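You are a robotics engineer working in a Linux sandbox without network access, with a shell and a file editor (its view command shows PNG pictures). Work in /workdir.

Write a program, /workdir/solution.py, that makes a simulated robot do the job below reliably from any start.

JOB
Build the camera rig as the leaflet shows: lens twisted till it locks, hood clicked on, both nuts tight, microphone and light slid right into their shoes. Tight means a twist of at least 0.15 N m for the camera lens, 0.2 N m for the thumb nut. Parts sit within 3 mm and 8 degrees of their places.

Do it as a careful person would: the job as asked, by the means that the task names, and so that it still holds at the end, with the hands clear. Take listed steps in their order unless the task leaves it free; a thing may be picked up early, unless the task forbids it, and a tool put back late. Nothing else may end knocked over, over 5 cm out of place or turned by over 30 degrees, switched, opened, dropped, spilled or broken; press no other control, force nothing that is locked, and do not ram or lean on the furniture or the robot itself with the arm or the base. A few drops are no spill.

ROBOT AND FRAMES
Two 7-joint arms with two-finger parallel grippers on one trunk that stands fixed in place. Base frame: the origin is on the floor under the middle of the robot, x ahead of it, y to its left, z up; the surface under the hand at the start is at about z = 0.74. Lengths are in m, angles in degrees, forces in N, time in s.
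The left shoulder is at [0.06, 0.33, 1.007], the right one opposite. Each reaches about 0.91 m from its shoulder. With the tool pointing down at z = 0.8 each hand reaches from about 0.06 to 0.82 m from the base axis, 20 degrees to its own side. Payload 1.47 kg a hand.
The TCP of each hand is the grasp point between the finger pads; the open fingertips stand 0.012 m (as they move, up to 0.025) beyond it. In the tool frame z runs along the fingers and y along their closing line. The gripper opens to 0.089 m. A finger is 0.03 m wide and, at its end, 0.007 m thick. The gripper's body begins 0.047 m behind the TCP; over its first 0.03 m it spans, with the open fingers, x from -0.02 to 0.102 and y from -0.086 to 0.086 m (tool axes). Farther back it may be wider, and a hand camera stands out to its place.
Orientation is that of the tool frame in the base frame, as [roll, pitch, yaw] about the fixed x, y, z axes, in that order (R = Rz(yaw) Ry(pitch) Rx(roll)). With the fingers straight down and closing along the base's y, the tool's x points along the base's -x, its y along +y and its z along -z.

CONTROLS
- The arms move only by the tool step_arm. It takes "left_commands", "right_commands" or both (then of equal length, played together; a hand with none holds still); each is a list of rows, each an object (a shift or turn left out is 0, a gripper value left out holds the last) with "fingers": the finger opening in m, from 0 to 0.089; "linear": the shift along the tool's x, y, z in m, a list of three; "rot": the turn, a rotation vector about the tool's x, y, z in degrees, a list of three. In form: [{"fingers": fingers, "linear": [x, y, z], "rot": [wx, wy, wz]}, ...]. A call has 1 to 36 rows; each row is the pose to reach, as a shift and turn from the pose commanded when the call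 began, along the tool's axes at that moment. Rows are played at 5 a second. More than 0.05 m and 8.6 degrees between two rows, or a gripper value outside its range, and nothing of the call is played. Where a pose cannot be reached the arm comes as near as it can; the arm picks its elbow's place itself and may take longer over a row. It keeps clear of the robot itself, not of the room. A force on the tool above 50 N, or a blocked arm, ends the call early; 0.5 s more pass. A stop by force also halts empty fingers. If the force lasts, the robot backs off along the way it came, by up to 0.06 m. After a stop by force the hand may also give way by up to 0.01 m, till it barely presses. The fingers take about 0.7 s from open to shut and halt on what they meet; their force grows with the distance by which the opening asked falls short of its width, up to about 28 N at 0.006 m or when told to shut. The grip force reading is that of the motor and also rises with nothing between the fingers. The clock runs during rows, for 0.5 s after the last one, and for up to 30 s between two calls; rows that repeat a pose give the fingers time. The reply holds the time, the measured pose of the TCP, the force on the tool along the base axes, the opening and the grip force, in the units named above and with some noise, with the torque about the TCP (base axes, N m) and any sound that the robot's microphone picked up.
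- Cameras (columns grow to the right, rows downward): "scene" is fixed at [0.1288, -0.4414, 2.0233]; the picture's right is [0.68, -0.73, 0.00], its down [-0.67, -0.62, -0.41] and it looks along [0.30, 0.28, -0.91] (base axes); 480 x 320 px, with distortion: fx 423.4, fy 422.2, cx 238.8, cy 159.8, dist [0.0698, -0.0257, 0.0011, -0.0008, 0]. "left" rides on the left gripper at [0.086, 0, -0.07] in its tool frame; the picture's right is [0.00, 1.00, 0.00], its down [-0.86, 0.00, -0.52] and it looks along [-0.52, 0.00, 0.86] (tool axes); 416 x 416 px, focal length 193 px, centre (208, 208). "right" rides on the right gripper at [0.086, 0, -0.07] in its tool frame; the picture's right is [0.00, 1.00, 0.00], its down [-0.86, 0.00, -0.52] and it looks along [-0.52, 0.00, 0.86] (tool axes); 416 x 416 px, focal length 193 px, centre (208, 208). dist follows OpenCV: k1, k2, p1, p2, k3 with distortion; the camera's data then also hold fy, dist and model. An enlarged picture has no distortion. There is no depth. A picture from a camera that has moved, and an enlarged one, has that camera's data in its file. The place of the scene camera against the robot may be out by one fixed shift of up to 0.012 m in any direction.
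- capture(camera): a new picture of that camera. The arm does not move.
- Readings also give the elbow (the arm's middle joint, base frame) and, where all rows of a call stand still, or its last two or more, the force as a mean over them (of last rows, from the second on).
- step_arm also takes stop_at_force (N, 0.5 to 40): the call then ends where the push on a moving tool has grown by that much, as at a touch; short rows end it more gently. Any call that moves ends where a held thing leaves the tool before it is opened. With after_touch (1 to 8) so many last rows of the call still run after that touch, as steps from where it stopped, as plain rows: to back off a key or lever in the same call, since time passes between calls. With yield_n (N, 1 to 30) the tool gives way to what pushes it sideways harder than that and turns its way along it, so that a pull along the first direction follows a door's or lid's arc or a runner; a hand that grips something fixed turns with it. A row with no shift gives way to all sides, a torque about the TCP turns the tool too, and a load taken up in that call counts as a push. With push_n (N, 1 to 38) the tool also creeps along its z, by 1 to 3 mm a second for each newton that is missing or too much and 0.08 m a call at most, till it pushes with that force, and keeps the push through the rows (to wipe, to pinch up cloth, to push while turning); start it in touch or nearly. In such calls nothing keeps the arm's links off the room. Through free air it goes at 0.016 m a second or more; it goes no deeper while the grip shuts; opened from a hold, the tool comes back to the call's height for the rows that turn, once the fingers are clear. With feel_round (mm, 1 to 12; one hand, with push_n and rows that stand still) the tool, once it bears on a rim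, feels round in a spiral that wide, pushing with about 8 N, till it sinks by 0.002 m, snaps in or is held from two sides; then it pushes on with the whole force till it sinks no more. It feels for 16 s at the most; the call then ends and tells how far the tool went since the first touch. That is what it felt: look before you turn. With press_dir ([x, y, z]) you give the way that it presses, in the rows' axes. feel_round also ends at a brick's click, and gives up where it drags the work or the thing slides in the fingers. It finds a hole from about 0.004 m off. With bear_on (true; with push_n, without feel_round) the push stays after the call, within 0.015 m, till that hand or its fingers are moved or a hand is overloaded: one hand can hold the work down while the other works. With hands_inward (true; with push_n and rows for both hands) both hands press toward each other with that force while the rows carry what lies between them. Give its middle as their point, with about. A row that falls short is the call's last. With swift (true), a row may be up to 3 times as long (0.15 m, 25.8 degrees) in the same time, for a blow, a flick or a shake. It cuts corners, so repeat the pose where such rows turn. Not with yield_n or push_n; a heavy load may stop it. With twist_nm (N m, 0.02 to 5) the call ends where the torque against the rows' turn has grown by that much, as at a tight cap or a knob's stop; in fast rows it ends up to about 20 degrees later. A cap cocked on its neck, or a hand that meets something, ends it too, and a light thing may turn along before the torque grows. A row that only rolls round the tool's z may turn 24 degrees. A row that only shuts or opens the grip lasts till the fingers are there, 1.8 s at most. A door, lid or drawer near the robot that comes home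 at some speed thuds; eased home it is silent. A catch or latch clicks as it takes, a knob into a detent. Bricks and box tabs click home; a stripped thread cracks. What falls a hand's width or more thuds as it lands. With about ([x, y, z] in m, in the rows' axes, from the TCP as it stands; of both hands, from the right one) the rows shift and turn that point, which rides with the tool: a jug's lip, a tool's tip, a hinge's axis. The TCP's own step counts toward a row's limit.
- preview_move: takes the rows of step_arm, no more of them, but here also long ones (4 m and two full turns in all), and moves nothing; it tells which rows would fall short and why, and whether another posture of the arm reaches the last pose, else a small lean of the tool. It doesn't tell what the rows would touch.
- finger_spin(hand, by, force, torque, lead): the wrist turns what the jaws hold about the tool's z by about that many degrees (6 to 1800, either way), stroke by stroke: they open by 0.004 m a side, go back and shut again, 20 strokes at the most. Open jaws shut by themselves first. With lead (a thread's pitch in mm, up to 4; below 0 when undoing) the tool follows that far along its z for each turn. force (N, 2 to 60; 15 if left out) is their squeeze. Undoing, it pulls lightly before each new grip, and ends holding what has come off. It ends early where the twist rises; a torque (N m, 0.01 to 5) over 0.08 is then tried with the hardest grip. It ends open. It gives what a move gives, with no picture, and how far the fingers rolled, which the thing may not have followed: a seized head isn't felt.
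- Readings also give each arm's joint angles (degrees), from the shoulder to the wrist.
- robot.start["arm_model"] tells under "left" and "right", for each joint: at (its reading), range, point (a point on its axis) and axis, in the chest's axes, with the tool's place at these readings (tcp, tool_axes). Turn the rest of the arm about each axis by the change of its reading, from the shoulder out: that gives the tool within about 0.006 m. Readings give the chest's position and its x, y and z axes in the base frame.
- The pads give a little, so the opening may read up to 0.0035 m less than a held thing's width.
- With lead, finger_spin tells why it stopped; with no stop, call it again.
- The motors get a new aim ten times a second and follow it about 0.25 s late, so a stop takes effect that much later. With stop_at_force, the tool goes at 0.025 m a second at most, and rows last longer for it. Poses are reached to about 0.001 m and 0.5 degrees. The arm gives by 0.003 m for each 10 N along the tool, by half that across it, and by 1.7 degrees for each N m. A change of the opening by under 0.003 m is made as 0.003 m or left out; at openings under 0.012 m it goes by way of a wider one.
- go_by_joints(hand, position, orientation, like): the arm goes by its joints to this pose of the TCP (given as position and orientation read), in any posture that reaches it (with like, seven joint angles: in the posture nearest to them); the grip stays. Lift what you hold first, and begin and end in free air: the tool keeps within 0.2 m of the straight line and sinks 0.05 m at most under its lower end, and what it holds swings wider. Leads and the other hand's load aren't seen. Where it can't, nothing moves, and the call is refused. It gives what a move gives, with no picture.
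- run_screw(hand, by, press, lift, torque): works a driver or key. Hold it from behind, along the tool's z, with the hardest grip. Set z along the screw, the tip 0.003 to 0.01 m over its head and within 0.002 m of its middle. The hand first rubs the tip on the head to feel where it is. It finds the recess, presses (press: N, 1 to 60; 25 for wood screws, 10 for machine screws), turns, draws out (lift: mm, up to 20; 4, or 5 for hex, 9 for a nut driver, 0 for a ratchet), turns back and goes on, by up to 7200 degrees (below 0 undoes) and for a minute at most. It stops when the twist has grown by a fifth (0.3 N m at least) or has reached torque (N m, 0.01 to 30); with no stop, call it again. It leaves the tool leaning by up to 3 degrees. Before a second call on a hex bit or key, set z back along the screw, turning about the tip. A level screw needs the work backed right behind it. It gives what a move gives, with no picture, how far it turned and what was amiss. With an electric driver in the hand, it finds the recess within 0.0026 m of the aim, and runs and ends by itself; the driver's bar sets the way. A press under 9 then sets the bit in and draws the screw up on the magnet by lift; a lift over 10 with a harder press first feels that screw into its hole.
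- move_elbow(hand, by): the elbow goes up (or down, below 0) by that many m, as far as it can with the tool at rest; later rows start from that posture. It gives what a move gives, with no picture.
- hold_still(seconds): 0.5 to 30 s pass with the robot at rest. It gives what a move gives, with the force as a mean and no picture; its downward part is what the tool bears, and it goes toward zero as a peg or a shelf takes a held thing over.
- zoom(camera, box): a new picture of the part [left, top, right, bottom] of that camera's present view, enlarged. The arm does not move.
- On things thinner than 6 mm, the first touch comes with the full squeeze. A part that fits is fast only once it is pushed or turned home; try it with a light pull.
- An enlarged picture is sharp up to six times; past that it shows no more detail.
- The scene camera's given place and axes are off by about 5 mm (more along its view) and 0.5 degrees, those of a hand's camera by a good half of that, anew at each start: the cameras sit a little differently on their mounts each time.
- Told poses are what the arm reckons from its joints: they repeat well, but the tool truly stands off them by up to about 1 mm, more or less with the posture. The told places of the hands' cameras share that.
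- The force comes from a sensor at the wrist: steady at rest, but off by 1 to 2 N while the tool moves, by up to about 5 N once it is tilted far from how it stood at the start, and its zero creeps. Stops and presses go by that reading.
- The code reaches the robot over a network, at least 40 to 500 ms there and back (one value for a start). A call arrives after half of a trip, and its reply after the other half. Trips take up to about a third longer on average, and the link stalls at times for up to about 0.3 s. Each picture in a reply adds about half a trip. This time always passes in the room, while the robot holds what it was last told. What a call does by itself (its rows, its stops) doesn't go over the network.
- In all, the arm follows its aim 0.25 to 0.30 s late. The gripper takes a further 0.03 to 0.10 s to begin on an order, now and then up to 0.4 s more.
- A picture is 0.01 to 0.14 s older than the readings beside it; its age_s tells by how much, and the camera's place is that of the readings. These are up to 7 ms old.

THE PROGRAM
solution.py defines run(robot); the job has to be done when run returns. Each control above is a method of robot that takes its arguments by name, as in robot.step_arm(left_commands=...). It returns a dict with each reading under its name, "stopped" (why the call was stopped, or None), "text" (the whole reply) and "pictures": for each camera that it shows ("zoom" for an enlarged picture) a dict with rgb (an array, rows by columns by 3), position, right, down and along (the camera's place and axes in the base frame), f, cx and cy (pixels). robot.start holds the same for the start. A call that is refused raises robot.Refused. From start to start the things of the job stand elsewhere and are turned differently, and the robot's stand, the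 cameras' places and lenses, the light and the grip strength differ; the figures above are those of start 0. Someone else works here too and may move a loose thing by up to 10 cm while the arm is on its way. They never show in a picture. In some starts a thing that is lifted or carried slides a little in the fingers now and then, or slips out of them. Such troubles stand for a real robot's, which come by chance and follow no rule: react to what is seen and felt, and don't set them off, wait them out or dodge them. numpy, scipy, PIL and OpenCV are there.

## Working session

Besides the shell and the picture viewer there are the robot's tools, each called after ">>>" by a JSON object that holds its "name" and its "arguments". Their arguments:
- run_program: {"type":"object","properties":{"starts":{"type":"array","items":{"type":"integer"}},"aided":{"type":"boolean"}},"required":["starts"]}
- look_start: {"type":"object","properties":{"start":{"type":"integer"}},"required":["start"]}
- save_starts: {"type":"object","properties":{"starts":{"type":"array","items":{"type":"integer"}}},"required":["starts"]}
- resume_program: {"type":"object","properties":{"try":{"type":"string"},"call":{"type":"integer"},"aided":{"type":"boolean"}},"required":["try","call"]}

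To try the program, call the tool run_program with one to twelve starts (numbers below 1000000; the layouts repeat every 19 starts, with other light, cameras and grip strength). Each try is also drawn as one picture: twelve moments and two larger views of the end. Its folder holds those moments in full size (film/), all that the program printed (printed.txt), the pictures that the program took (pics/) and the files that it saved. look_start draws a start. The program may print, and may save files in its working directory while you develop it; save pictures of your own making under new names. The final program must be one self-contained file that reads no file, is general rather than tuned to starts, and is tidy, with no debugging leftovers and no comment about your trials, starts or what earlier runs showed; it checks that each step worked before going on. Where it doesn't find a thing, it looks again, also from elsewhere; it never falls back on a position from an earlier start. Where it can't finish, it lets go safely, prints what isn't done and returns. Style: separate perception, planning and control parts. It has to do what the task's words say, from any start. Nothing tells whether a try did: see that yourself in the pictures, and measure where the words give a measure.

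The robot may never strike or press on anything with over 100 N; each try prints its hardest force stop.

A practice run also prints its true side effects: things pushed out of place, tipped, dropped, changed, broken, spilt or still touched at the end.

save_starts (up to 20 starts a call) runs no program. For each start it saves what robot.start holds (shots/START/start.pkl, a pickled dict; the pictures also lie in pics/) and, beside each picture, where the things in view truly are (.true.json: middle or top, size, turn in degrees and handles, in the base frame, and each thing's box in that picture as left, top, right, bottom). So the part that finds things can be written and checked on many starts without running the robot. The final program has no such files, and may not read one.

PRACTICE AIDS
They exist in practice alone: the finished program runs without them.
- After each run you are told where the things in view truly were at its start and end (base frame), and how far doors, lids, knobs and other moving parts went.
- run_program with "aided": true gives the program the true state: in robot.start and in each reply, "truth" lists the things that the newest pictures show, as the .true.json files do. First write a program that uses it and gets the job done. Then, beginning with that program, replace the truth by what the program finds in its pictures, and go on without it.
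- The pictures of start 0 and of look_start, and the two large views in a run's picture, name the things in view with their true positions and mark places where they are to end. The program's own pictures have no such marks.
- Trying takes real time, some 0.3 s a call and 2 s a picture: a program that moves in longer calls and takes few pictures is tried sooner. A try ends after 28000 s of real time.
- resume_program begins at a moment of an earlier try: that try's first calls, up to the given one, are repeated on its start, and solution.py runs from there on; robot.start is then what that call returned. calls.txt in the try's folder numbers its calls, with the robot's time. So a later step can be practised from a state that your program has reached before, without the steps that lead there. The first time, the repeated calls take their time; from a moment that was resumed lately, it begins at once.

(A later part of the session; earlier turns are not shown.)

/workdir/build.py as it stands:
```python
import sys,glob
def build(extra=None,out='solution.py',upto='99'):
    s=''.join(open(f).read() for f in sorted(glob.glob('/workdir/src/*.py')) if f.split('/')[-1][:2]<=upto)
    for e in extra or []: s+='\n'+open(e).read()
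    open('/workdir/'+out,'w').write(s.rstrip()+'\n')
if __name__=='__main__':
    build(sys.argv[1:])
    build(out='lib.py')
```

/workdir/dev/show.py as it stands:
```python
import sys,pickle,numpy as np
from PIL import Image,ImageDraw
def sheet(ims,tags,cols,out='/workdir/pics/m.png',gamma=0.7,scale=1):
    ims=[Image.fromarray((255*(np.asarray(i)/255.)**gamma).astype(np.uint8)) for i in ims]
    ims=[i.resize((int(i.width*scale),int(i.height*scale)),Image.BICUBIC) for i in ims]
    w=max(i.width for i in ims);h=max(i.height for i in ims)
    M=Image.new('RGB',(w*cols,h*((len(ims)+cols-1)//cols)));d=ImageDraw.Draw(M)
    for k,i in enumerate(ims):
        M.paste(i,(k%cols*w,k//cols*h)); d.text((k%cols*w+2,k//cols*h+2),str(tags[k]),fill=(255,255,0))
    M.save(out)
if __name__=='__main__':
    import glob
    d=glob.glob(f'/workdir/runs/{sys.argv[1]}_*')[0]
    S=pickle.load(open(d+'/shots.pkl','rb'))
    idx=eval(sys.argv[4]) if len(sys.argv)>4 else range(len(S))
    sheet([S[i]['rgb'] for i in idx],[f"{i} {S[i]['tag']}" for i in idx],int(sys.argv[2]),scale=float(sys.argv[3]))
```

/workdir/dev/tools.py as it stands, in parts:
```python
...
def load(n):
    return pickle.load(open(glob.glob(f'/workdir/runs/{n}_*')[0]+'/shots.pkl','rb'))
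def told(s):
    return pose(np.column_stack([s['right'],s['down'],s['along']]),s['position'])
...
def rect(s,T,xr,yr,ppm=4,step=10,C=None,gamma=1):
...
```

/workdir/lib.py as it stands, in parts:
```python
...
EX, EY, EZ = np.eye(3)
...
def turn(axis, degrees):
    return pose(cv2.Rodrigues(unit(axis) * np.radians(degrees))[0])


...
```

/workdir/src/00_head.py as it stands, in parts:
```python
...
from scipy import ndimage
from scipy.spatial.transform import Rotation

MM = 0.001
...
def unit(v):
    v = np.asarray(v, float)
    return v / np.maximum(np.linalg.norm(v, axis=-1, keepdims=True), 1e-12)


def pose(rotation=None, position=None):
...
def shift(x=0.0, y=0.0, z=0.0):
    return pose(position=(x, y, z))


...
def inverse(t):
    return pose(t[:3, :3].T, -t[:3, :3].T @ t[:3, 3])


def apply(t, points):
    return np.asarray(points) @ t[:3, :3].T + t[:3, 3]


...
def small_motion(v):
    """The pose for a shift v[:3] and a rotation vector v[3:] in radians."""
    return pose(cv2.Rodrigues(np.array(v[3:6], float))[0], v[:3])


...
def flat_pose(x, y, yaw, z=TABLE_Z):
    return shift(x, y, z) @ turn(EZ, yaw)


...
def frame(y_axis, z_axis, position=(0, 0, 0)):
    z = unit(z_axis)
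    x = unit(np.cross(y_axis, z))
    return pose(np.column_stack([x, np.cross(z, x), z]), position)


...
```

View /workdir/pics/m.png

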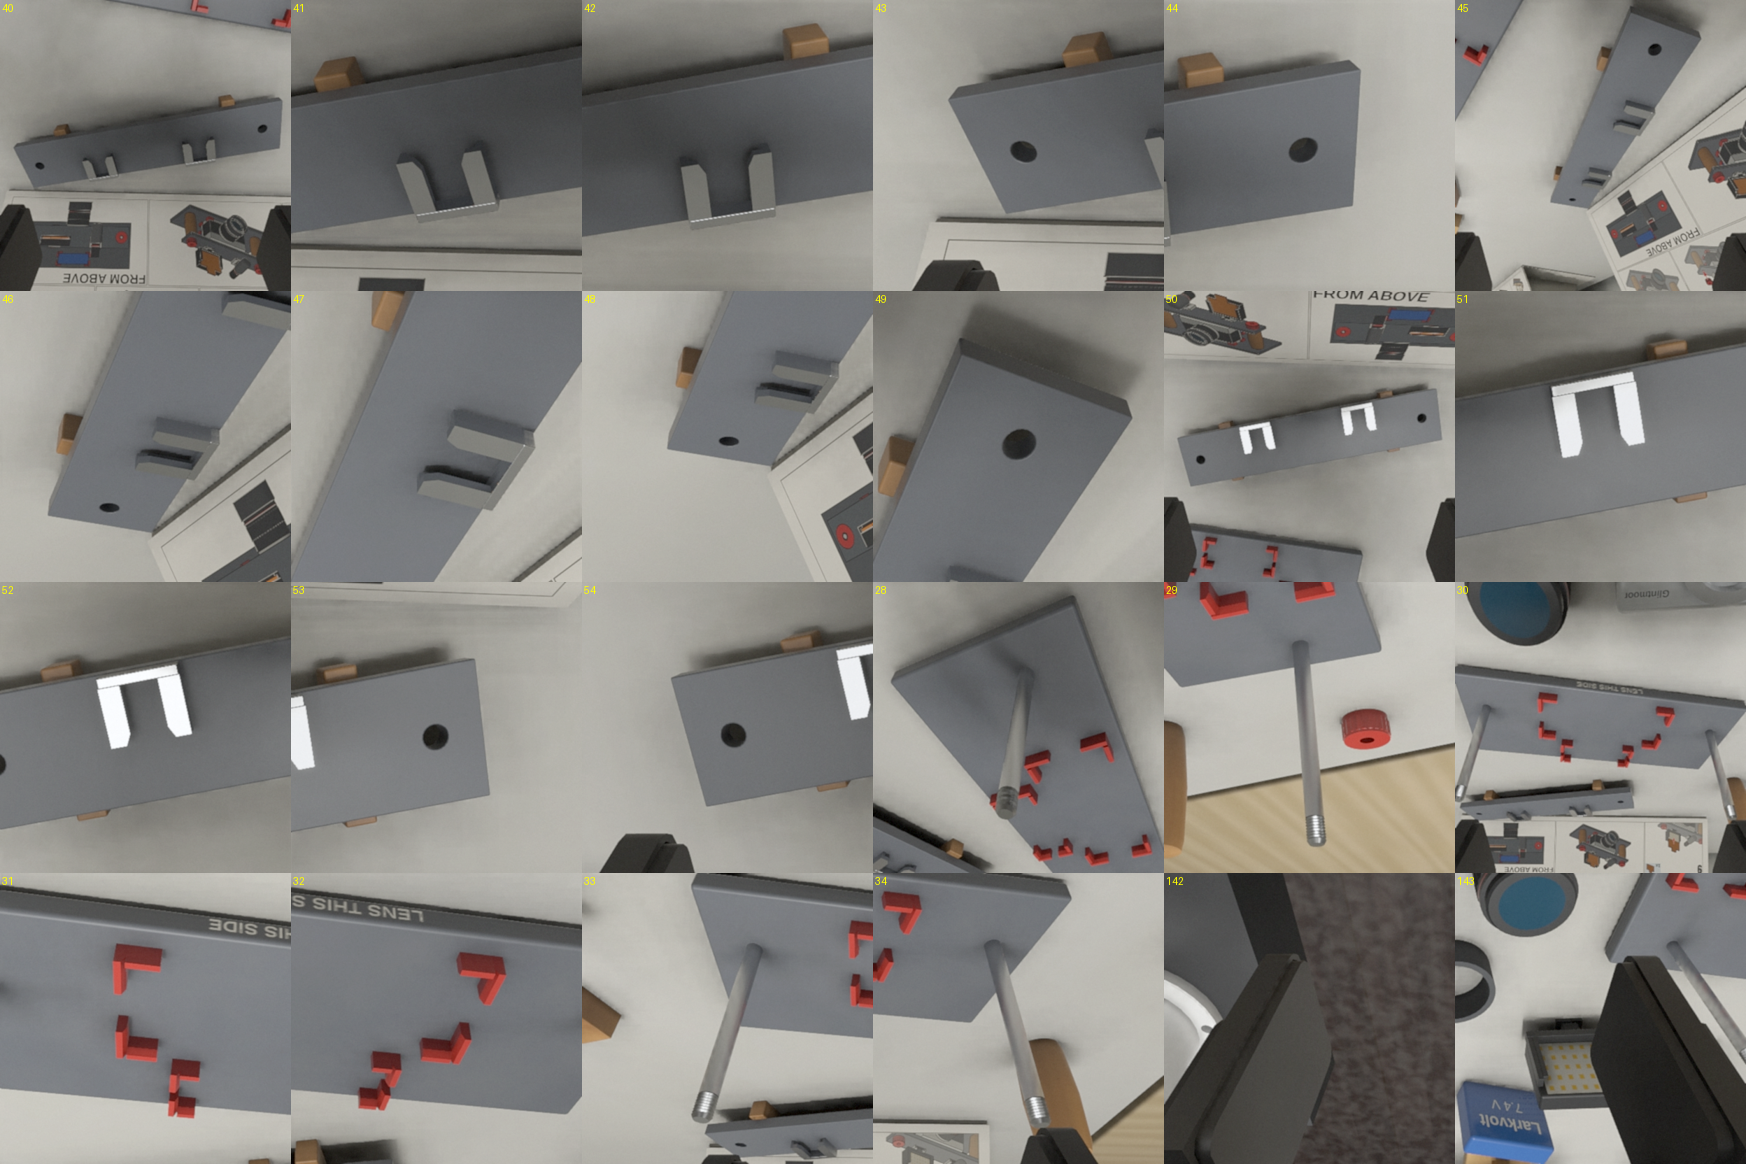

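```bash
cd /workdir; sed -i 's/^from scipy.spatial.transform import Rotation/from scipy.spatial import ConvexHull\nfrom scipy.spatial.transform import Rotation/' src/00_head.py
cat > src/10_shape.py <<'EOF'

# ======================================================================================
# Models of the things
# ======================================================================================

class Shape:
    """A thing as convex solids (which hide and collide) and edges (which are seen); built in mm."""

    SPACING = 1.5

    def __init__(self):
        self.solids = []
        self.edges = np.zeros((0, 10))
        self.flanks = np.zeros((0, 8))
        self._planes = None

    def solid(self, corners, at=np.eye(4)):
        self.solids.append(apply(at, np.asarray(corners, float) * MM))
        return self

    def _edge(self, points, tangents, outward, rounding, at):
        ones = np.ones((len(points), 1))
        rows = np.hstack([apply(at, points * MM), ones * tangents @ at[:3, :3].T,
                          ones * outward @ at[:3, :3].T, ones * rounding * MM])
        self.edges = np.vstack([self.edges, rows])

    def line(self, a, b, outward=(0, 0, 0), rounding=0.0, at=np.eye(4)):
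        a, b = np.array(a, float), np.array(b, float)
        length = np.linalg.norm(b - a)
        n = max(1, int(round(length / (self.SPACING * (1 + length / 150)))) - 1)
        s = (np.arange(n)[:, None] + 1) / (n + 1)
        self._edge(a + s * (b - a), unit(b - a), unit(outward), rounding, at)
        return self

    def circle(self, radius, z, at=np.eye(4)):
        a = np.linspace(0, 2 * np.pi, max(20, int(2 * np.pi * radius / self.SPACING)), endpoint=False)
        c, s = np.cos(a), np.sin(a)
        self._edge(np.column_stack([radius * c, radius * s, z + 0 * a]), np.column_stack([-s, c, 0 * a]),
                   np.zeros(3), 0.0, at)
        return self

    def box(self, xs, ys, zs, rounding=0.0, seen=True, at=np.eye(4)):
        low, high = np.sort([xs, ys, zs], 1).T
        middle, half = (low + high) / 2, (high - low) / 2 - rounding
        signs = np.array(list(itertools.product((-1, 1), repeat=3)))
        self.solid([middle + s * (half + rounding * e) for s in signs for e in np.eye(3)], at)
        for s, e in itertools.product(signs, np.eye(3)):
            if seen and s @ e < 0:
                self.line(middle + s * half, middle + (s + 2 * e) * half, s + e, rounding, at)
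        return self

    def prism(self, polygon, z0, z1, at=np.eye(4)):
        self.solid([(*p, z) for p in polygon for z in (z0, z1)], at)
        for a, b in zip(polygon, polygon[1:] + polygon[:1]):
            self.line((*a, z0), (*b, z0), at=at).line((*a, z1), (*b, z1), at=at).line((*a, z0), (*a, z1), at=at)
        return self

    def turned(self, profile, bore=0.0, at=np.eye(4)):
        """A convex body of revolution about z from (radius, z) pairs, with a bore if it is a ring."""
        a = np.linspace(0, 2 * np.pi, 25)
        rays = np.column_stack([np.cos(a), np.sin(a)])
        if bore:
            section = profile + [(bore + 0.3, profile[0][1]), (bore + 0.3, profile[-1][1])]
            for k in range(0, 24, 2):
                self.solid([(*(r * e), z) for r, z in section for e in rays[k:k + 3]], at)
        else:
            self.solid([(*(r * e), z) for r, z in profile for e in rays[1:]], at)
        for (r0, z0), (r1, z1) in zip(profile, profile[1:]):
            n = max(1, int(round((z1 - z0) / self.SPACING)))
            rows = [[*apply(at, (0, 0, (z0 + s * (z1 - z0)) * MM)), *at[:3, 2], (r0 + s * (r1 - r0)) * MM,
                     (r0 - r1) / (z1 - z0)] for s in (np.arange(n) + 0.5) / n]
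            self.flanks = np.vstack([self.flanks, rows])
        return self

    def cylinder(self, radius, z0, z1, bore=0.0, at=np.eye(4)):
        self.turned([(radius, z0), (radius, z1)], bore, at)
        for r, z in itertools.product([radius] + [bore] * (bore > 0), (z0, z1)):
            self.circle(r, z, at)
        return self

    def planes(self):
        """The faces of all solids as rows (normal, offset), and where each solid's rows begin."""
        if self._planes is None:
            faces = [np.unique(ConvexHull(s).equations.round(6), axis=0) for s in self.solids]
            self._planes = np.vstack(faces), np.cumsum([0] + [len(f) for f in faces[:-1]])
        return self._planes

    def hides(self, points, eye, grown):
        """Which points lie behind the solids, grown by that much, as seen from the eye."""
        planes, first = self.planes()
        height = points @ planes[:, :3].T + planes[:, 3] - grown
        climb = (eye - points) @ planes[:, :3].T
        meet = -height / np.where(np.abs(climb) < 1e-12, 1e-12, climb)
        enter = np.maximum.reduceat(np.where(climb <= -1e-12, meet, 0), first, axis=1)
        leave = np.minimum.reduceat(np.where(climb > -1e-12, meet, 1), first, axis=1)
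        return (np.maximum(enter, 0) < np.minimum(leave, 1)).any(1)

    def outline(self, eye):
        """The edge points that show from the eye, each with the direction across its edge."""
        p, outward, rounding = self.edges[:, :3], self.edges[:, 6:9], self.edges[:, 9:]
        ray = unit(p - eye)
        across = np.cross(self.edges[:, 3:6], ray)
        keep = np.linalg.norm(across, axis=1) > 0.25
        across = unit(across)
        side = np.sum(across * outward, 1)
        on_contour = np.abs(side) > 0.72
        keep &= on_contour | (rounding[:, 0] < 0.9 * MM)
        p = p + rounding * np.where(on_contour[:, None], across * np.sign(side)[:, None], outward)
        points, normals = [p[keep]], [across[keep]]
        centre, axis, radius, slope = self.flanks[:, :3], self.flanks[:, 3:6], self.flanks[:, 6:7], self.flanks[:, 7:]
        height = np.sum((eye - centre) * axis, 1, keepdims=True)
        radial = eye - centre - height * axis
        c = (radius - slope * height) / np.maximum(np.linalg.norm(radial, axis=1, keepdims=True), 1e-9)
        keep = np.abs(c[:, 0]) < 0.9
        for way in (-1, 1):
            e = c * unit(radial) + way * np.sqrt(np.maximum(1 - c * c, 0)) * np.cross(axis, unit(radial))
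            points.append((centre + radius * e)[keep])
            normals.append(unit(e + slope * axis)[keep])
        points, normals = np.vstack(points), np.vstack(normals)
        keep = ~self.hides(points, eye, -0.25 * MM)
        return points[keep], normals[keep]

EOF
cat > src/30_vision.py <<'EOF'

# ======================================================================================
# Perception: pictures and the fitting of edges
# ======================================================================================

class View:
    """A picture of a hand's camera, with the pose of that hand and what stood in front of it."""

    def __init__(self, picture, hand, tool, gap):
        self.hand, self.tool, self.gap = hand, tool, gap
        self.rgb = np.asarray(picture["rgb"])
        self.image = cv2.GaussianBlur(np.sqrt(self.rgb.astype(np.float32) + 4) * 16, (0, 0), 0.7)
        self.f = float(picture["f"])
        self.centre = np.array([picture["cx"], picture["cy"]], float) - 0.5

    def project(self, points):
        """Pixels of points given in the camera's frame."""
        return points[..., :2] / np.maximum(points[..., 2:], 1e-3) * self.f + self.centre

    def holds(self, pixels, margin=0):
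        size = np.array(self.rgb.shape[1::-1]) - 1
        return ((pixels >= margin) & (pixels <= size - margin)).all(-1)

    def sample(self, image, pixels):
        pixels = pixels.astype(np.float32)
        return cv2.remap(image, pixels[..., 0], pixels[..., 1], cv2.INTER_LINEAR, borderMode=cv2.BORDER_REPLICATE)


class Outline:
    """The edges of one shape in one view. placing(x) is the shape's pose in the camera's frame."""

    CONTRAST = 2.0

    def __init__(self, view, shape, placing, covers=()):
        self.view, self.shape, self.placing, self.covers = view, shape, placing, covers

    def trace(self, x):
        """Works out which edge points show when the unknowns are x."""
        t = self.placing(x)
        points, across = self.shape.outline(inverse(t)[:3, 3])
        seen = apply(t, points)
        keep = self.view.holds(self.view.project(seen), 4) & (seen[:, 2] > 0.03)
        for shape, at in self.covers:
            if keep.any():
                keep[keep] = ~shape.hides(apply(inverse(at), seen[keep]), inverse(at)[:3, 3], 1.0 * MM)
        self.points, seen = points[keep], seen[keep]
        self.normals = unit((across[keep] @ t[:3, :3].T)[:, :2])
        self.scale = self.view.f / seen[:, 2]

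    def pixels(self, x):
        return self.view.project(apply(self.placing(x), self.points))

    def search(self, x, reach):
        """Finds for each point the picture's edge within that many metres across it."""
        start = self.pixels(x)
        self.found, self.strength = start, np.zeros(len(start))
        if not len(start):
            return
        window = np.maximum(reach * self.scale, 1.5)[:, None]
        half = int(min(window.max(), 60)) + 2
        steps = np.arange(-half, half + 1.0)
        line = start[:, None] + steps[:, None] * self.normals[:, None]
        side = self.normals[:, None, ::-1] * (1, -1)
        profile = sum(self.view.sample(self.view.image, line + k * side) for k in (-1.5, 0, 1.5)) / 3
        slope = np.linalg.norm(np.gradient(profile, axis=1), axis=2) / np.sqrt(3)
        left, middle, right = slope[:, :-2], slope[:, 1:-1], slope[:, 2:]
        peak = (middle >= left) & (middle > right) & (np.abs(steps[1:-1]) <= window)
        merit = peak * np.sqrt(middle) * np.exp(-(steps[1:-1] / window) ** 2)
        pick = np.arange(len(start)), merit.argmax(1)
        a, b, c = left[pick], middle[pick], right[pick]
        offset = steps[1:-1][pick[1]] + np.clip(0.5 * (c - a) / np.maximum(2 * b - a - c, 1e-6), -0.5, 0.5)
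        self.found = start + offset[:, None] * self.normals
        self.strength = (merit[pick] > 0) * np.clip((b - 0.4 * self.CONTRAST) / self.CONTRAST, 0, 1)

    def misfit(self, x):
        """How far each point is from its edge, in metres."""
        return np.sum((self.pixels(x) - self.found) * self.normals, 1) / self.scale


def fit_edges(outlines, spread, reaches):
    """Finds the unknowns that lay the outlines on the pictures' edges.

    spread is how far each unknown may be expected from 0; reaches are the search distances in mm,
    one for each round. Gives the unknowns, their errors, and the share of points that lie on an edge.
    """
    spread = np.array(spread, float)
    x, normal = np.zeros(len(spread)), np.eye(len(spread))
    support = 0.0
    for reach in np.array(reaches) * MM:
        for outline in outlines:
            outline.trace(x)
            outline.search(x, reach)
        used = [o for o in outlines if len(o.points)]
        if not used:
            return x, spread, 0.0
        strength = np.concatenate([o.strength for o in used])
        pixel = 1 / np.concatenate([o.scale for o in used])
        noise = np.hypot(pixel, 0.25 * MM)

        def misfit(v):
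            return np.concatenate([o.misfit(v) for o in used])

        r = misfit(x)
        jacobian = np.column_stack([(misfit(x + 1e-3 * d) - r) / 1e-3 for d in np.diag(spread)])
        step = np.zeros(len(x))
        for width in (0.6, 0.45, 0.3, 0.3):
            weight = strength / noise ** 2 / (1 + ((r + jacobian @ step) / np.hypot(width * reach, 0.5 * pixel)) ** 2) ** 2
            normal = jacobian.T @ (jacobian * weight[:, None]) + np.eye(len(x))
            step = -np.linalg.solve(normal, jacobian.T @ (weight * r) + x / spread)
        x = x + step * spread
        support = np.mean(strength * (np.abs(r + jacobian @ step) < np.hypot(0.4 * MM, 0.9 * pixel)))
    return x, spread * np.sqrt(np.diag(np.linalg.inv(normal))), support

EOF
python3 build.py; cat >> dev/tools.py <<'EOF'
NOM=pose(np.array([[0,-0.8559,-0.5172],[1,0,0],[0,-0.5172,0.8559]]),[0.0864,0,-0.0697])
NOM[:3,:3]=Rotation.from_matrix(NOM[:3,:3]).as_matrix()
def ortho(T):
    T=T.copy();T[:3,:3]=Rotation.from_matrix(T[:3,:3]).as_matrix();return T
def mkview(s): 
    v=View(s,s['hand'],s['tools'][s['hand']],s['gaps'][s['hand']]); v.told=ortho(told(s)); return v
def overlay(o,x,scale=2,gamma=0.7):
    im=cv2.resize((255*(o.view.rgb/255.)**gamma).astype(np.uint8),None,fx=scale,fy=scale,interpolation=cv2.INTER_CUBIC)
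    o.trace(x)
    for p in o.pixels(x):
        q=((p+0.5)*scale-0.5)*16
        cv2.circle(im,(int(q[0]),int(q[1])),14,(0,255,0),-1,cv2.LINE_AA,4)
    return im
EOF
python3 - <<'EOF'
exec(open('dev/tools.py').read())
S=load('009')
B0=flat_pose(0.572,-0.14,-99)
V=[mkview(s) for s in S[:40]]
for top in (8,9,10,11,12):
    sh=Shape().box((-130,130),(-52.5,52.5),(top-8,top),0.5)
    O=[Outline(v,sh,lambda x,v=v:inverse(v.told@small_motion(x[:6]))@B0@small_motion([x[6],x[7],0,0,0,x[8]])) for v in V[::5]]
    x,e,sup=fit_edges(O,[.003]*3+[.005]*3+[.002,.002,.02],[8,6,4,3,2,1,1])
    print(top,x*1000,sup)
    if top==10: pickle.dump(x,open('dev/x.pkl','wb')); xx=x; OO=O
x=xx
B=B0@small_motion([x[6],x[7],0,0,0,x[8]])
ims=[rect(S[i],B@shift(z=z*MM),(-140,140),(-60,60),ppm=5.5,C=V[i].told@small_motion(x[:6])) for i,z in ((35,10),(35,18))]
sheet(ims,'ab',1)
EOF
```

```text
8 [ -1.0235  -3.0833   5.4143   3.3839   5.9568 -10.2743   0.35     0.206    9.4409] 0.631123050170106
9 [-1.0662 -3.3073  3.5127  1.2205  4.9039 -2.2376 -0.2998 -0.0742  1.3275] 0.6938022443531808
10 [-1.2479 -2.8388  3.2569  0.8525  5.0411 -1.4176 -0.0654 -0.1385  1.0334] 0.7476789880224204
11 [-1.2387 -1.4383  2.5389  3.3251  5.0417 -2.7807  0.1297 -0.1993  2.5197] 0.8031588147848859
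12 [-0.7481  0.0911  1.5634  6.4428  3.7382 -4.768   0.3055 -0.2359  4.3793] 0.8426752131110866
```

View /workdir/pics/m.png

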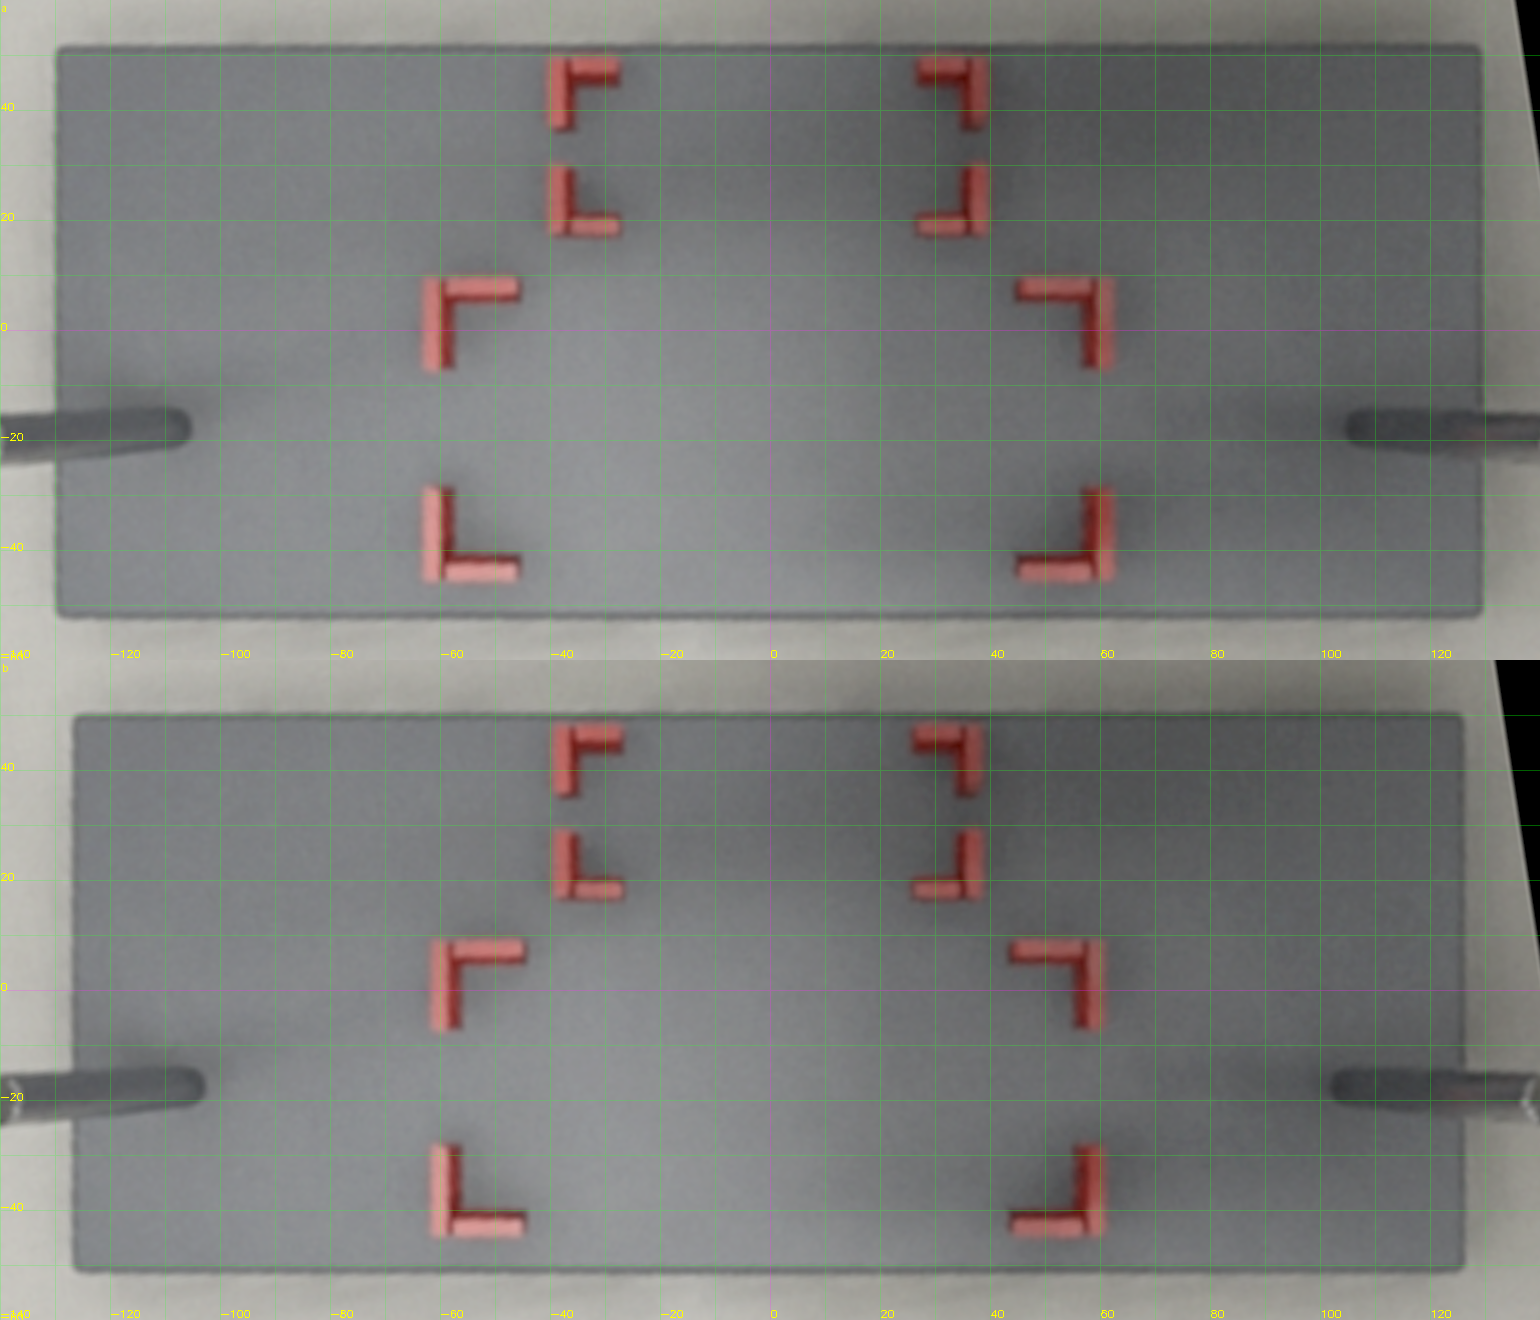

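```bash
cd /workdir; python3 - <<'EOF'
exec(open('dev/tools.py').read())
S=load('009')
def crop(i,b): 
    x0,y0,s=b; return cv2.resize(S[i]['rgb'][y0:y0+s,x0:x0+s],(520,520),interpolation=cv2.INTER_CUBIC)
sheet([crop(31,(130,80,280)),crop(32,(80,90,280)),crop(29,(170,270,130)),crop(47,(150,140,220)),crop(42,(120,170,200)),crop(51,(110,90,200))],'abcdef',3)
EOF
```

```text
(no output)
```

View /workdir/pics/m.png

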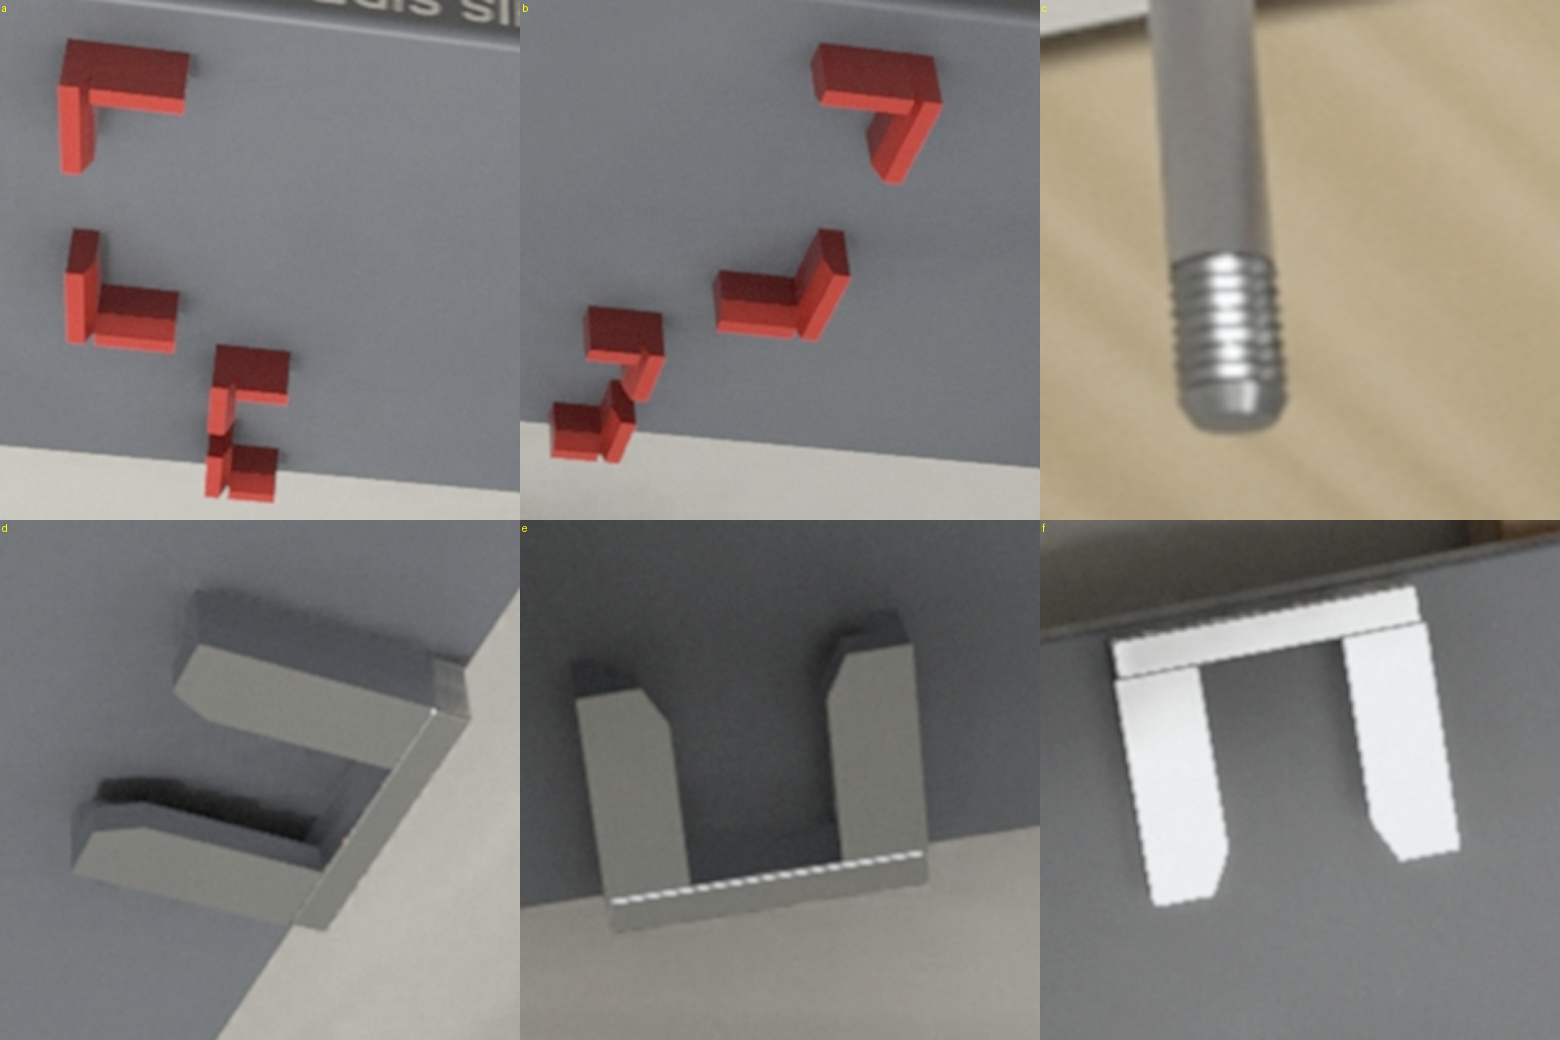

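```bash
cd /workdir; python3 - <<'EOF'
s=open('src/10_shape.py').read()
a=s.index('    def outline(self, eye):')
s=s[:a]+'''    def contours(self, eye):
        """All points that may make an edge from the eye, the directions across them, and which do."""
        p, outward, rounding = self.edges[:, :3], self.edges[:, 6:9], self.edges[:, 9:]
        across = np.cross(self.edges[:, 3:6], unit(p - eye))
        oblique = np.linalg.norm(across, axis=1) > 0.25
        across = unit(across)
        side = np.sum(across * outward, 1, keepdims=True)
        on_contour = np.abs(side) > 0.72
        points, normals = [p + rounding * np.where(on_contour, across * np.sign(side), outward)], [across]
        valid = [oblique & (on_contour | (rounding < 0.7 * MM))[:, 0]]
        centre, axis, radius, slope = np.split(self.flanks, [3, 6, 7], axis=1)
        height = np.sum((eye - centre) * axis, 1, keepdims=True)
        radial = eye - centre - height * axis
        c = (radius - slope * height) / np.maximum(np.linalg.norm(radial, axis=1, keepdims=True), 1e-9)
        for way in (-1, 1):
            e = c * unit(radial) + way * np.sqrt(np.maximum(1 - c * c, 0)) * np.cross(axis, unit(radial))
            points.append(centre + radius * e)
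            normals.append(unit(e + slope * axis))
            valid.append(np.abs(c[:, 0]) < 0.9)
        return np.vstack(points), np.vstack(normals), np.concatenate(valid)

    def outline(self, eye):
        """The edge points that show from the eye, each with the direction across its edge."""
        points, normals, keep = self.contours(eye)
        keep[keep] = ~self.hides(points[keep], eye, -0.25 * MM)
        return points[keep], normals[keep]

'''
open('src/10_shape.py','w').write(s)
EOF
python3 build.py; cat > dev/dims.py <<'EOF'
exec(open('/workdir/dev/tools.py').read())
import lib, builtins
class Counts:
    """replays the sample counts of the first build so that shapes keep their topology"""
    def __init__(s): s.l=[]; s.k=None
    def __call__(s,v):
        if s.k is None: s.l.append(builtins.int(v)); return s.l[-1]
        s.k+=1; return s.l[s.k-1]
def build_many(fn,dicts):
    c=Counts(); lib.int=c; out=[]
    try:
        for d in dicts: out.append(fn(**d)); c.k=0
    finally: del lib.int
    return out
def fitdims(fn,dims,free,items,dof,reaches=(3,2,1.5,1,1,0.7,0.7),eye_sigma=(0.003,0.005),stop_sigma=(0.0005,0.001),x0=None,verbose=True):
    """items: (view, T_obj(base frame), stop id, covers[(shape, T base)]); dof: sigma of 6 object dof"""
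    dims=dict(dims); stops=sorted({it[2] for it in items}); nd=len(free)
    spread=np.array([eye_sigma[0]]*3+[eye_sigma[1]]*3+list(dof)+([stop_sigma[0]]*3+[stop_sigma[1]]*3)*len(stops))+1e-9
    x=np.zeros(len(spread)); xc=np.zeros(6) if x0 is None else x0
    def camera(it,x):
        k=12+6*stops.index(it[2]); return it[0].told@small_motion(xc+x[:6])@small_motion(x[k:k+6])
    def placing(it): return lambda x: inverse(camera(it,x))@it[1]@small_motion(x[6:12])
    for reach in np.array(reaches)*MM:
        shapes=build_many(fn,[dims]+[{**dims,k:dims[k]+0.01} for k in free])
        R=[];J=[];W=[];PX=[];O=[]
        for it in items:
            o=Outline(it[0],shapes[0],placing(it),[(s,inverse(camera(it,x))@T) for s,T in it[3]]); O.append(o)
            o.trace(x)
            if not len(o.points): continue
            o.search(x,reach)
            eye=inverse(o.placing(x))[:3,3]; P=shapes[0].contours(eye)[0]
            from scipy.spatial import cKDTree
            idx=cKDTree(P).query(o.points)[1]
            r=o.misfit(x); j=np.zeros((len(r),len(x)+nd)); k=12+6*stops.index(it[2])
            for c in list(range(12))+list(range(k,k+6)):
                d=np.zeros(len(x)); d[c]=spread[c]*1e-3; j[:,c]=(o.misfit(x+d)-r)/1e-3
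            p0=o.points
            for c in range(nd):
                o.points=shapes[c+1].contours(eye)[0][idx]; j[:,len(x)+c]=np.clip((o.misfit(x)-r)/0.01,-0.005,0.005)
            o.points=p0
            R.append(r);J.append(j);W.append(o.strength);PX.append(1/o.scale)
        R=np.concatenate(R);J=np.vstack(J);W=np.concatenate(W);PX=np.concatenate(PX)
        step=np.zeros(J.shape[1])
        for width in (0.6,0.45,0.3,0.3):
            w=0.2*W/np.hypot(PX,0.2*MM)**2/(1+((R+J@step)/np.hypot(width*reach,0.5*PX))**2)**2
            N=J.T@(J*w[:,None])+np.eye(J.shape[1])
            step=-np.linalg.solve(N,J.T@(w*R)+np.r_[x/spread,np.zeros(nd)])
        x=x+step[:len(x)]*spread
        for k,d in zip(free,step[len(x):]): dims[k]+=d
    err=np.sqrt(np.diag(np.linalg.inv(N)))[len(x):]
    if verbose:
        print(fn.__name__,'support %.2f'%np.mean(W*(np.abs(R)<np.hypot(0.4*MM,0.9*PX))),'med %.3f mm'%(np.median(np.abs(R[W>0.9]))*1000),'eye',((xc+x[:6])*1000).round(2),'obj',(x[6:12]*1000).round(2),'stops rms',(x[12:].reshape(-1,6).std(0)*1000).round(2))
        print('  ',', '.join(f'{k}={dims[k]:.2f}({e:.2f})' for k,e in zip(free,err)))
    return dims,x,O
def stopid(s): return tuple(np.round(s['tools'][s['hand']][:3,3],2))+tuple(np.round(s['tools'][s['hand']][:2,0],1))
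ALONG_X=pose(np.column_stack([EY,EZ,EX]))   # polygon (y,z), extruded along x
ALONG_Y=pose(np.column_stack([EX,EZ,-EY]))  # polygon (x,z), extruded along -y
def base(w=130,d=52.5,z0=2,top=12,rr=1,yc=-18,cx=56.5,cy=22.5,yb=33,bx=34.5,by=11.5,t=5,h=8,c=2,cv=3,Lc=12,Lb=8,px=108,py=-18,pr=4,ptop=107,pc=1,pcv=2):
    s=Shape().box((-w,w),(-d,d),(z0,top),rr)
    for y0,hx,hy,L in ((yc,cx,cy,Lc),(yb,bx,by,Lb)):
        for sx,sy in itertools.product((-1,1),repeat=2):
            sec=[(0,top),(t,top),(t,top+h),(c,top+h),(0,top+h-cv)]
            s.prism([(sx*(hx+u),z) for u,z in sec],-(y0+sy*(hy-L)),-(y0+sy*(hy+t)),ALONG_Y)
            s.prism([(y0+sy*(hy+u),z) for u,z in sec],sx*(hx-L),sx*(hx+t),ALONG_X)
    for sx in (-1,1):
        at=shift(sx*px*MM,py*MM)
        s.turned([(pr,top),(pr,ptop-pcv),(pr-pc,ptop)],at=at).circle(pr,top,at).circle(pr-pc,ptop,at)
    return s
def defaults(fn):
    import inspect
    return {k:float(v.default) for k,v in inspect.signature(fn).parameters.items()}
EOF
python3 - <<'EOF'
exec(open('dev/dims.py').read())
S=load('009')
B0=flat_pose(0.572,-0.14,-99)
items=[(mkview(s),B0,stopid(s),[]) for s in S[:40]]
D=defaults(base); Shape.SPACING=2.5
x0=np.array([-0.7481,0.0911,1.5634,6.4428,3.7382,-4.768])*MM
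D,x,O=fitdims(base,D,[k for k in D if k not in ('w',)],items,[.002,.002,0,0,0,.02],x0=x0,eye_sigma=(0.003,0.005))
pickle.dump(x0+x[:6],open('dev/eye0.pkl','wb'))
sheet([overlay(O[i],x,1.3) for i in (0,31,32,29,28,36)],'abcdef',3,gamma=1)
EOF
```

```text
base support 0.91 med 0.096 mm eye [-1.71 -0.86  2.52  4.89  6.48 -4.95] obj [ 0.18 -0.23  0.   -0.    0.    5.08] stops rms [0.07 0.17 0.09 0.37 0.19 0.2 ]
   d=52.48(0.05), z0=1.05(0.45), top=12.67(0.43), rr=2.68(0.23), yc=-17.40(0.05), cx=56.55(0.06), cy=22.52(0.05), yb=32.56(0.06), bx=34.54(0.06), by=11.51(0.05), t=4.02(0.05), h=8.73(0.08), c=1.32(0.05), cv=3.21(0.11), Lc=12.01(0.07), Lb=8.00(0.08), px=107.97(0.09), py=-17.36(0.06), pr=3.80(0.02), ptop=106.40(0.43), pc=0.82(0.06), pcv=1.52(0.55)
```

View /workdir/pics/m.png

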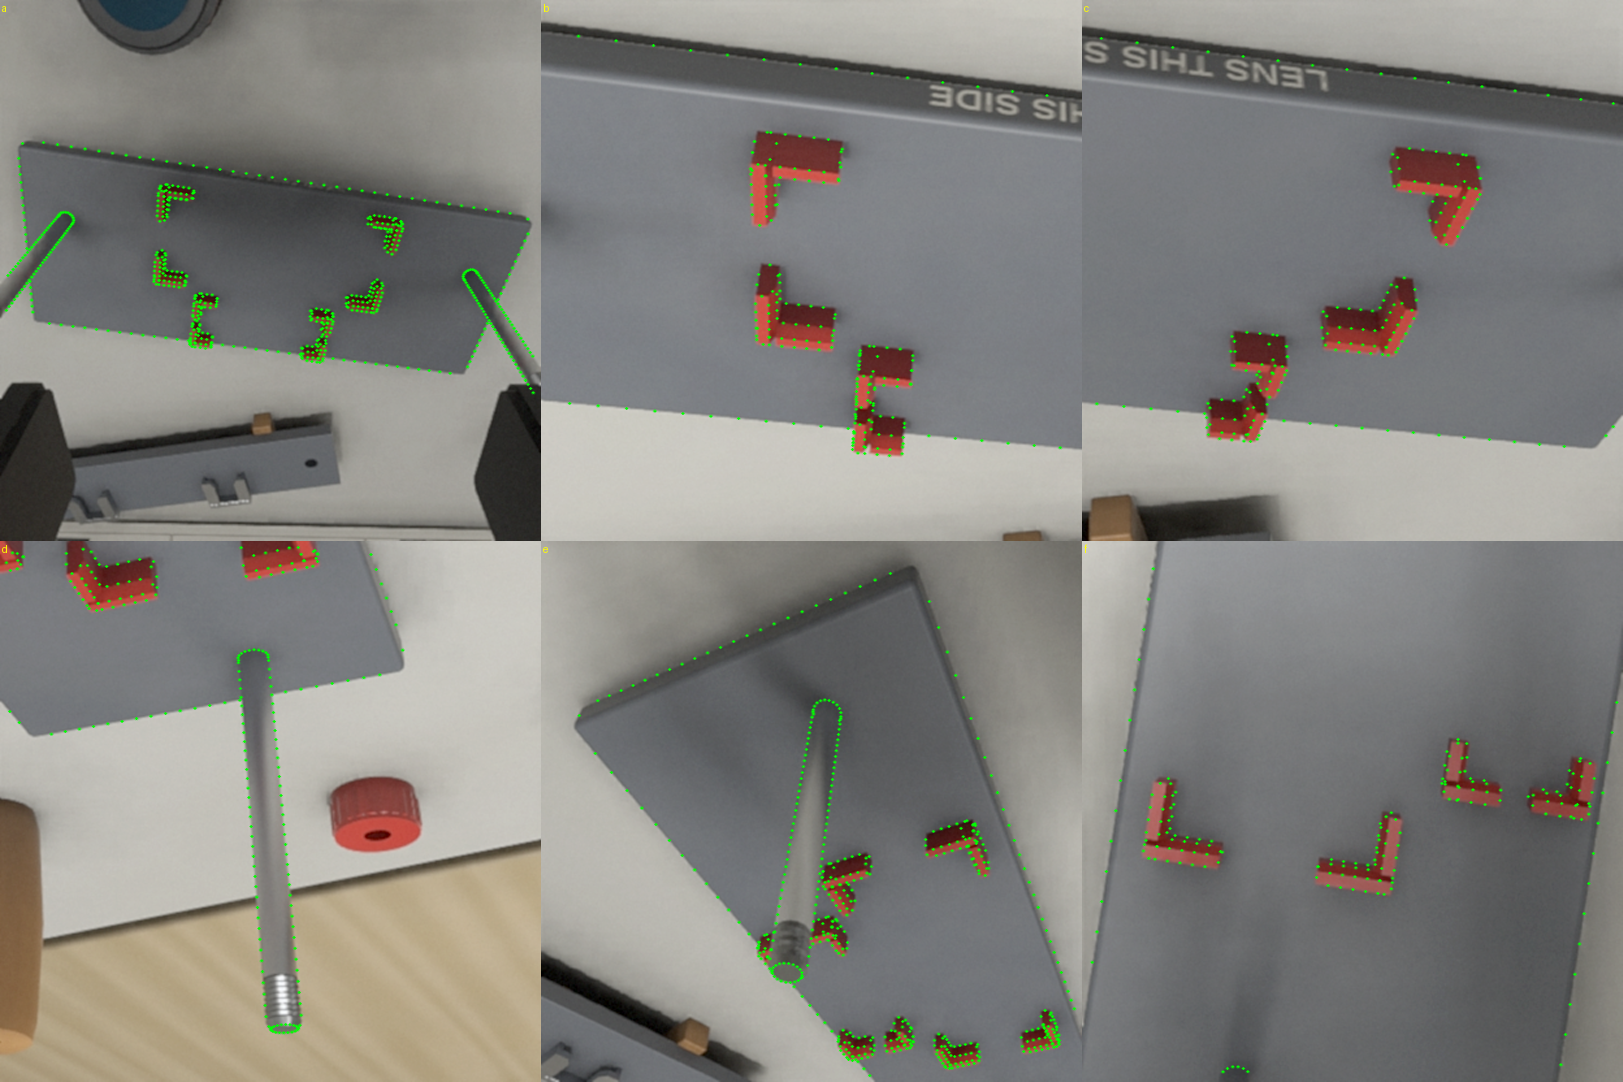

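```bash
cd /workdir; python3 - <<'EOF'
exec(open('dev/dims.py').read())
S=load('008')
def tip(g): return 0.012+np.sqrt(0.055**2-(0.035465-(0.0888-g)/2)**2)-0.042039
def obj(i,th,w):  # frame with z up, origin at foot, axes = tool x / -tool y
    return S[i]['tools']['right']@shift(z=th+tip(w))@turn(EX,180)
XZ=pose(np.column_stack([EX,EZ,-EY]));YZ=pose(np.column_stack([EY,EZ,EX]))
ims=[]
for i,th,w,Pl,off in ((18,0.035,0.07,YZ,-0.008),(17,0.035,0.07,YZ,-0.008),(31,0.016,0.026,XZ,0),(30,0.016,0.026,YZ,0),(6,0.018,0.054,YZ,0),(23,0.048,0.003,XZ,0)):
    ims.append(rect(S[i],obj(i,th,w)@Pl@shift(z=0),(-45,45),(-10,65),ppm=6,step=5,gamma=0.6))
sheet(ims,'abcdef',3,gamma=1)
EOF
```

```text
(no output)
```

View /workdir/pics/m.png

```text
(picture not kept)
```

```bash
cd /workdir; python3 - <<'EOF'
exec(open('dev/dims.py').read())
S=load('009')
idx=[95,98,101,104,107,110,113,116]
sheet([S[i]['rgb'] for i in idx],idx,4,gamma=0.5,out='pics/m2.png')
EOF
```

```text
(no output)
```

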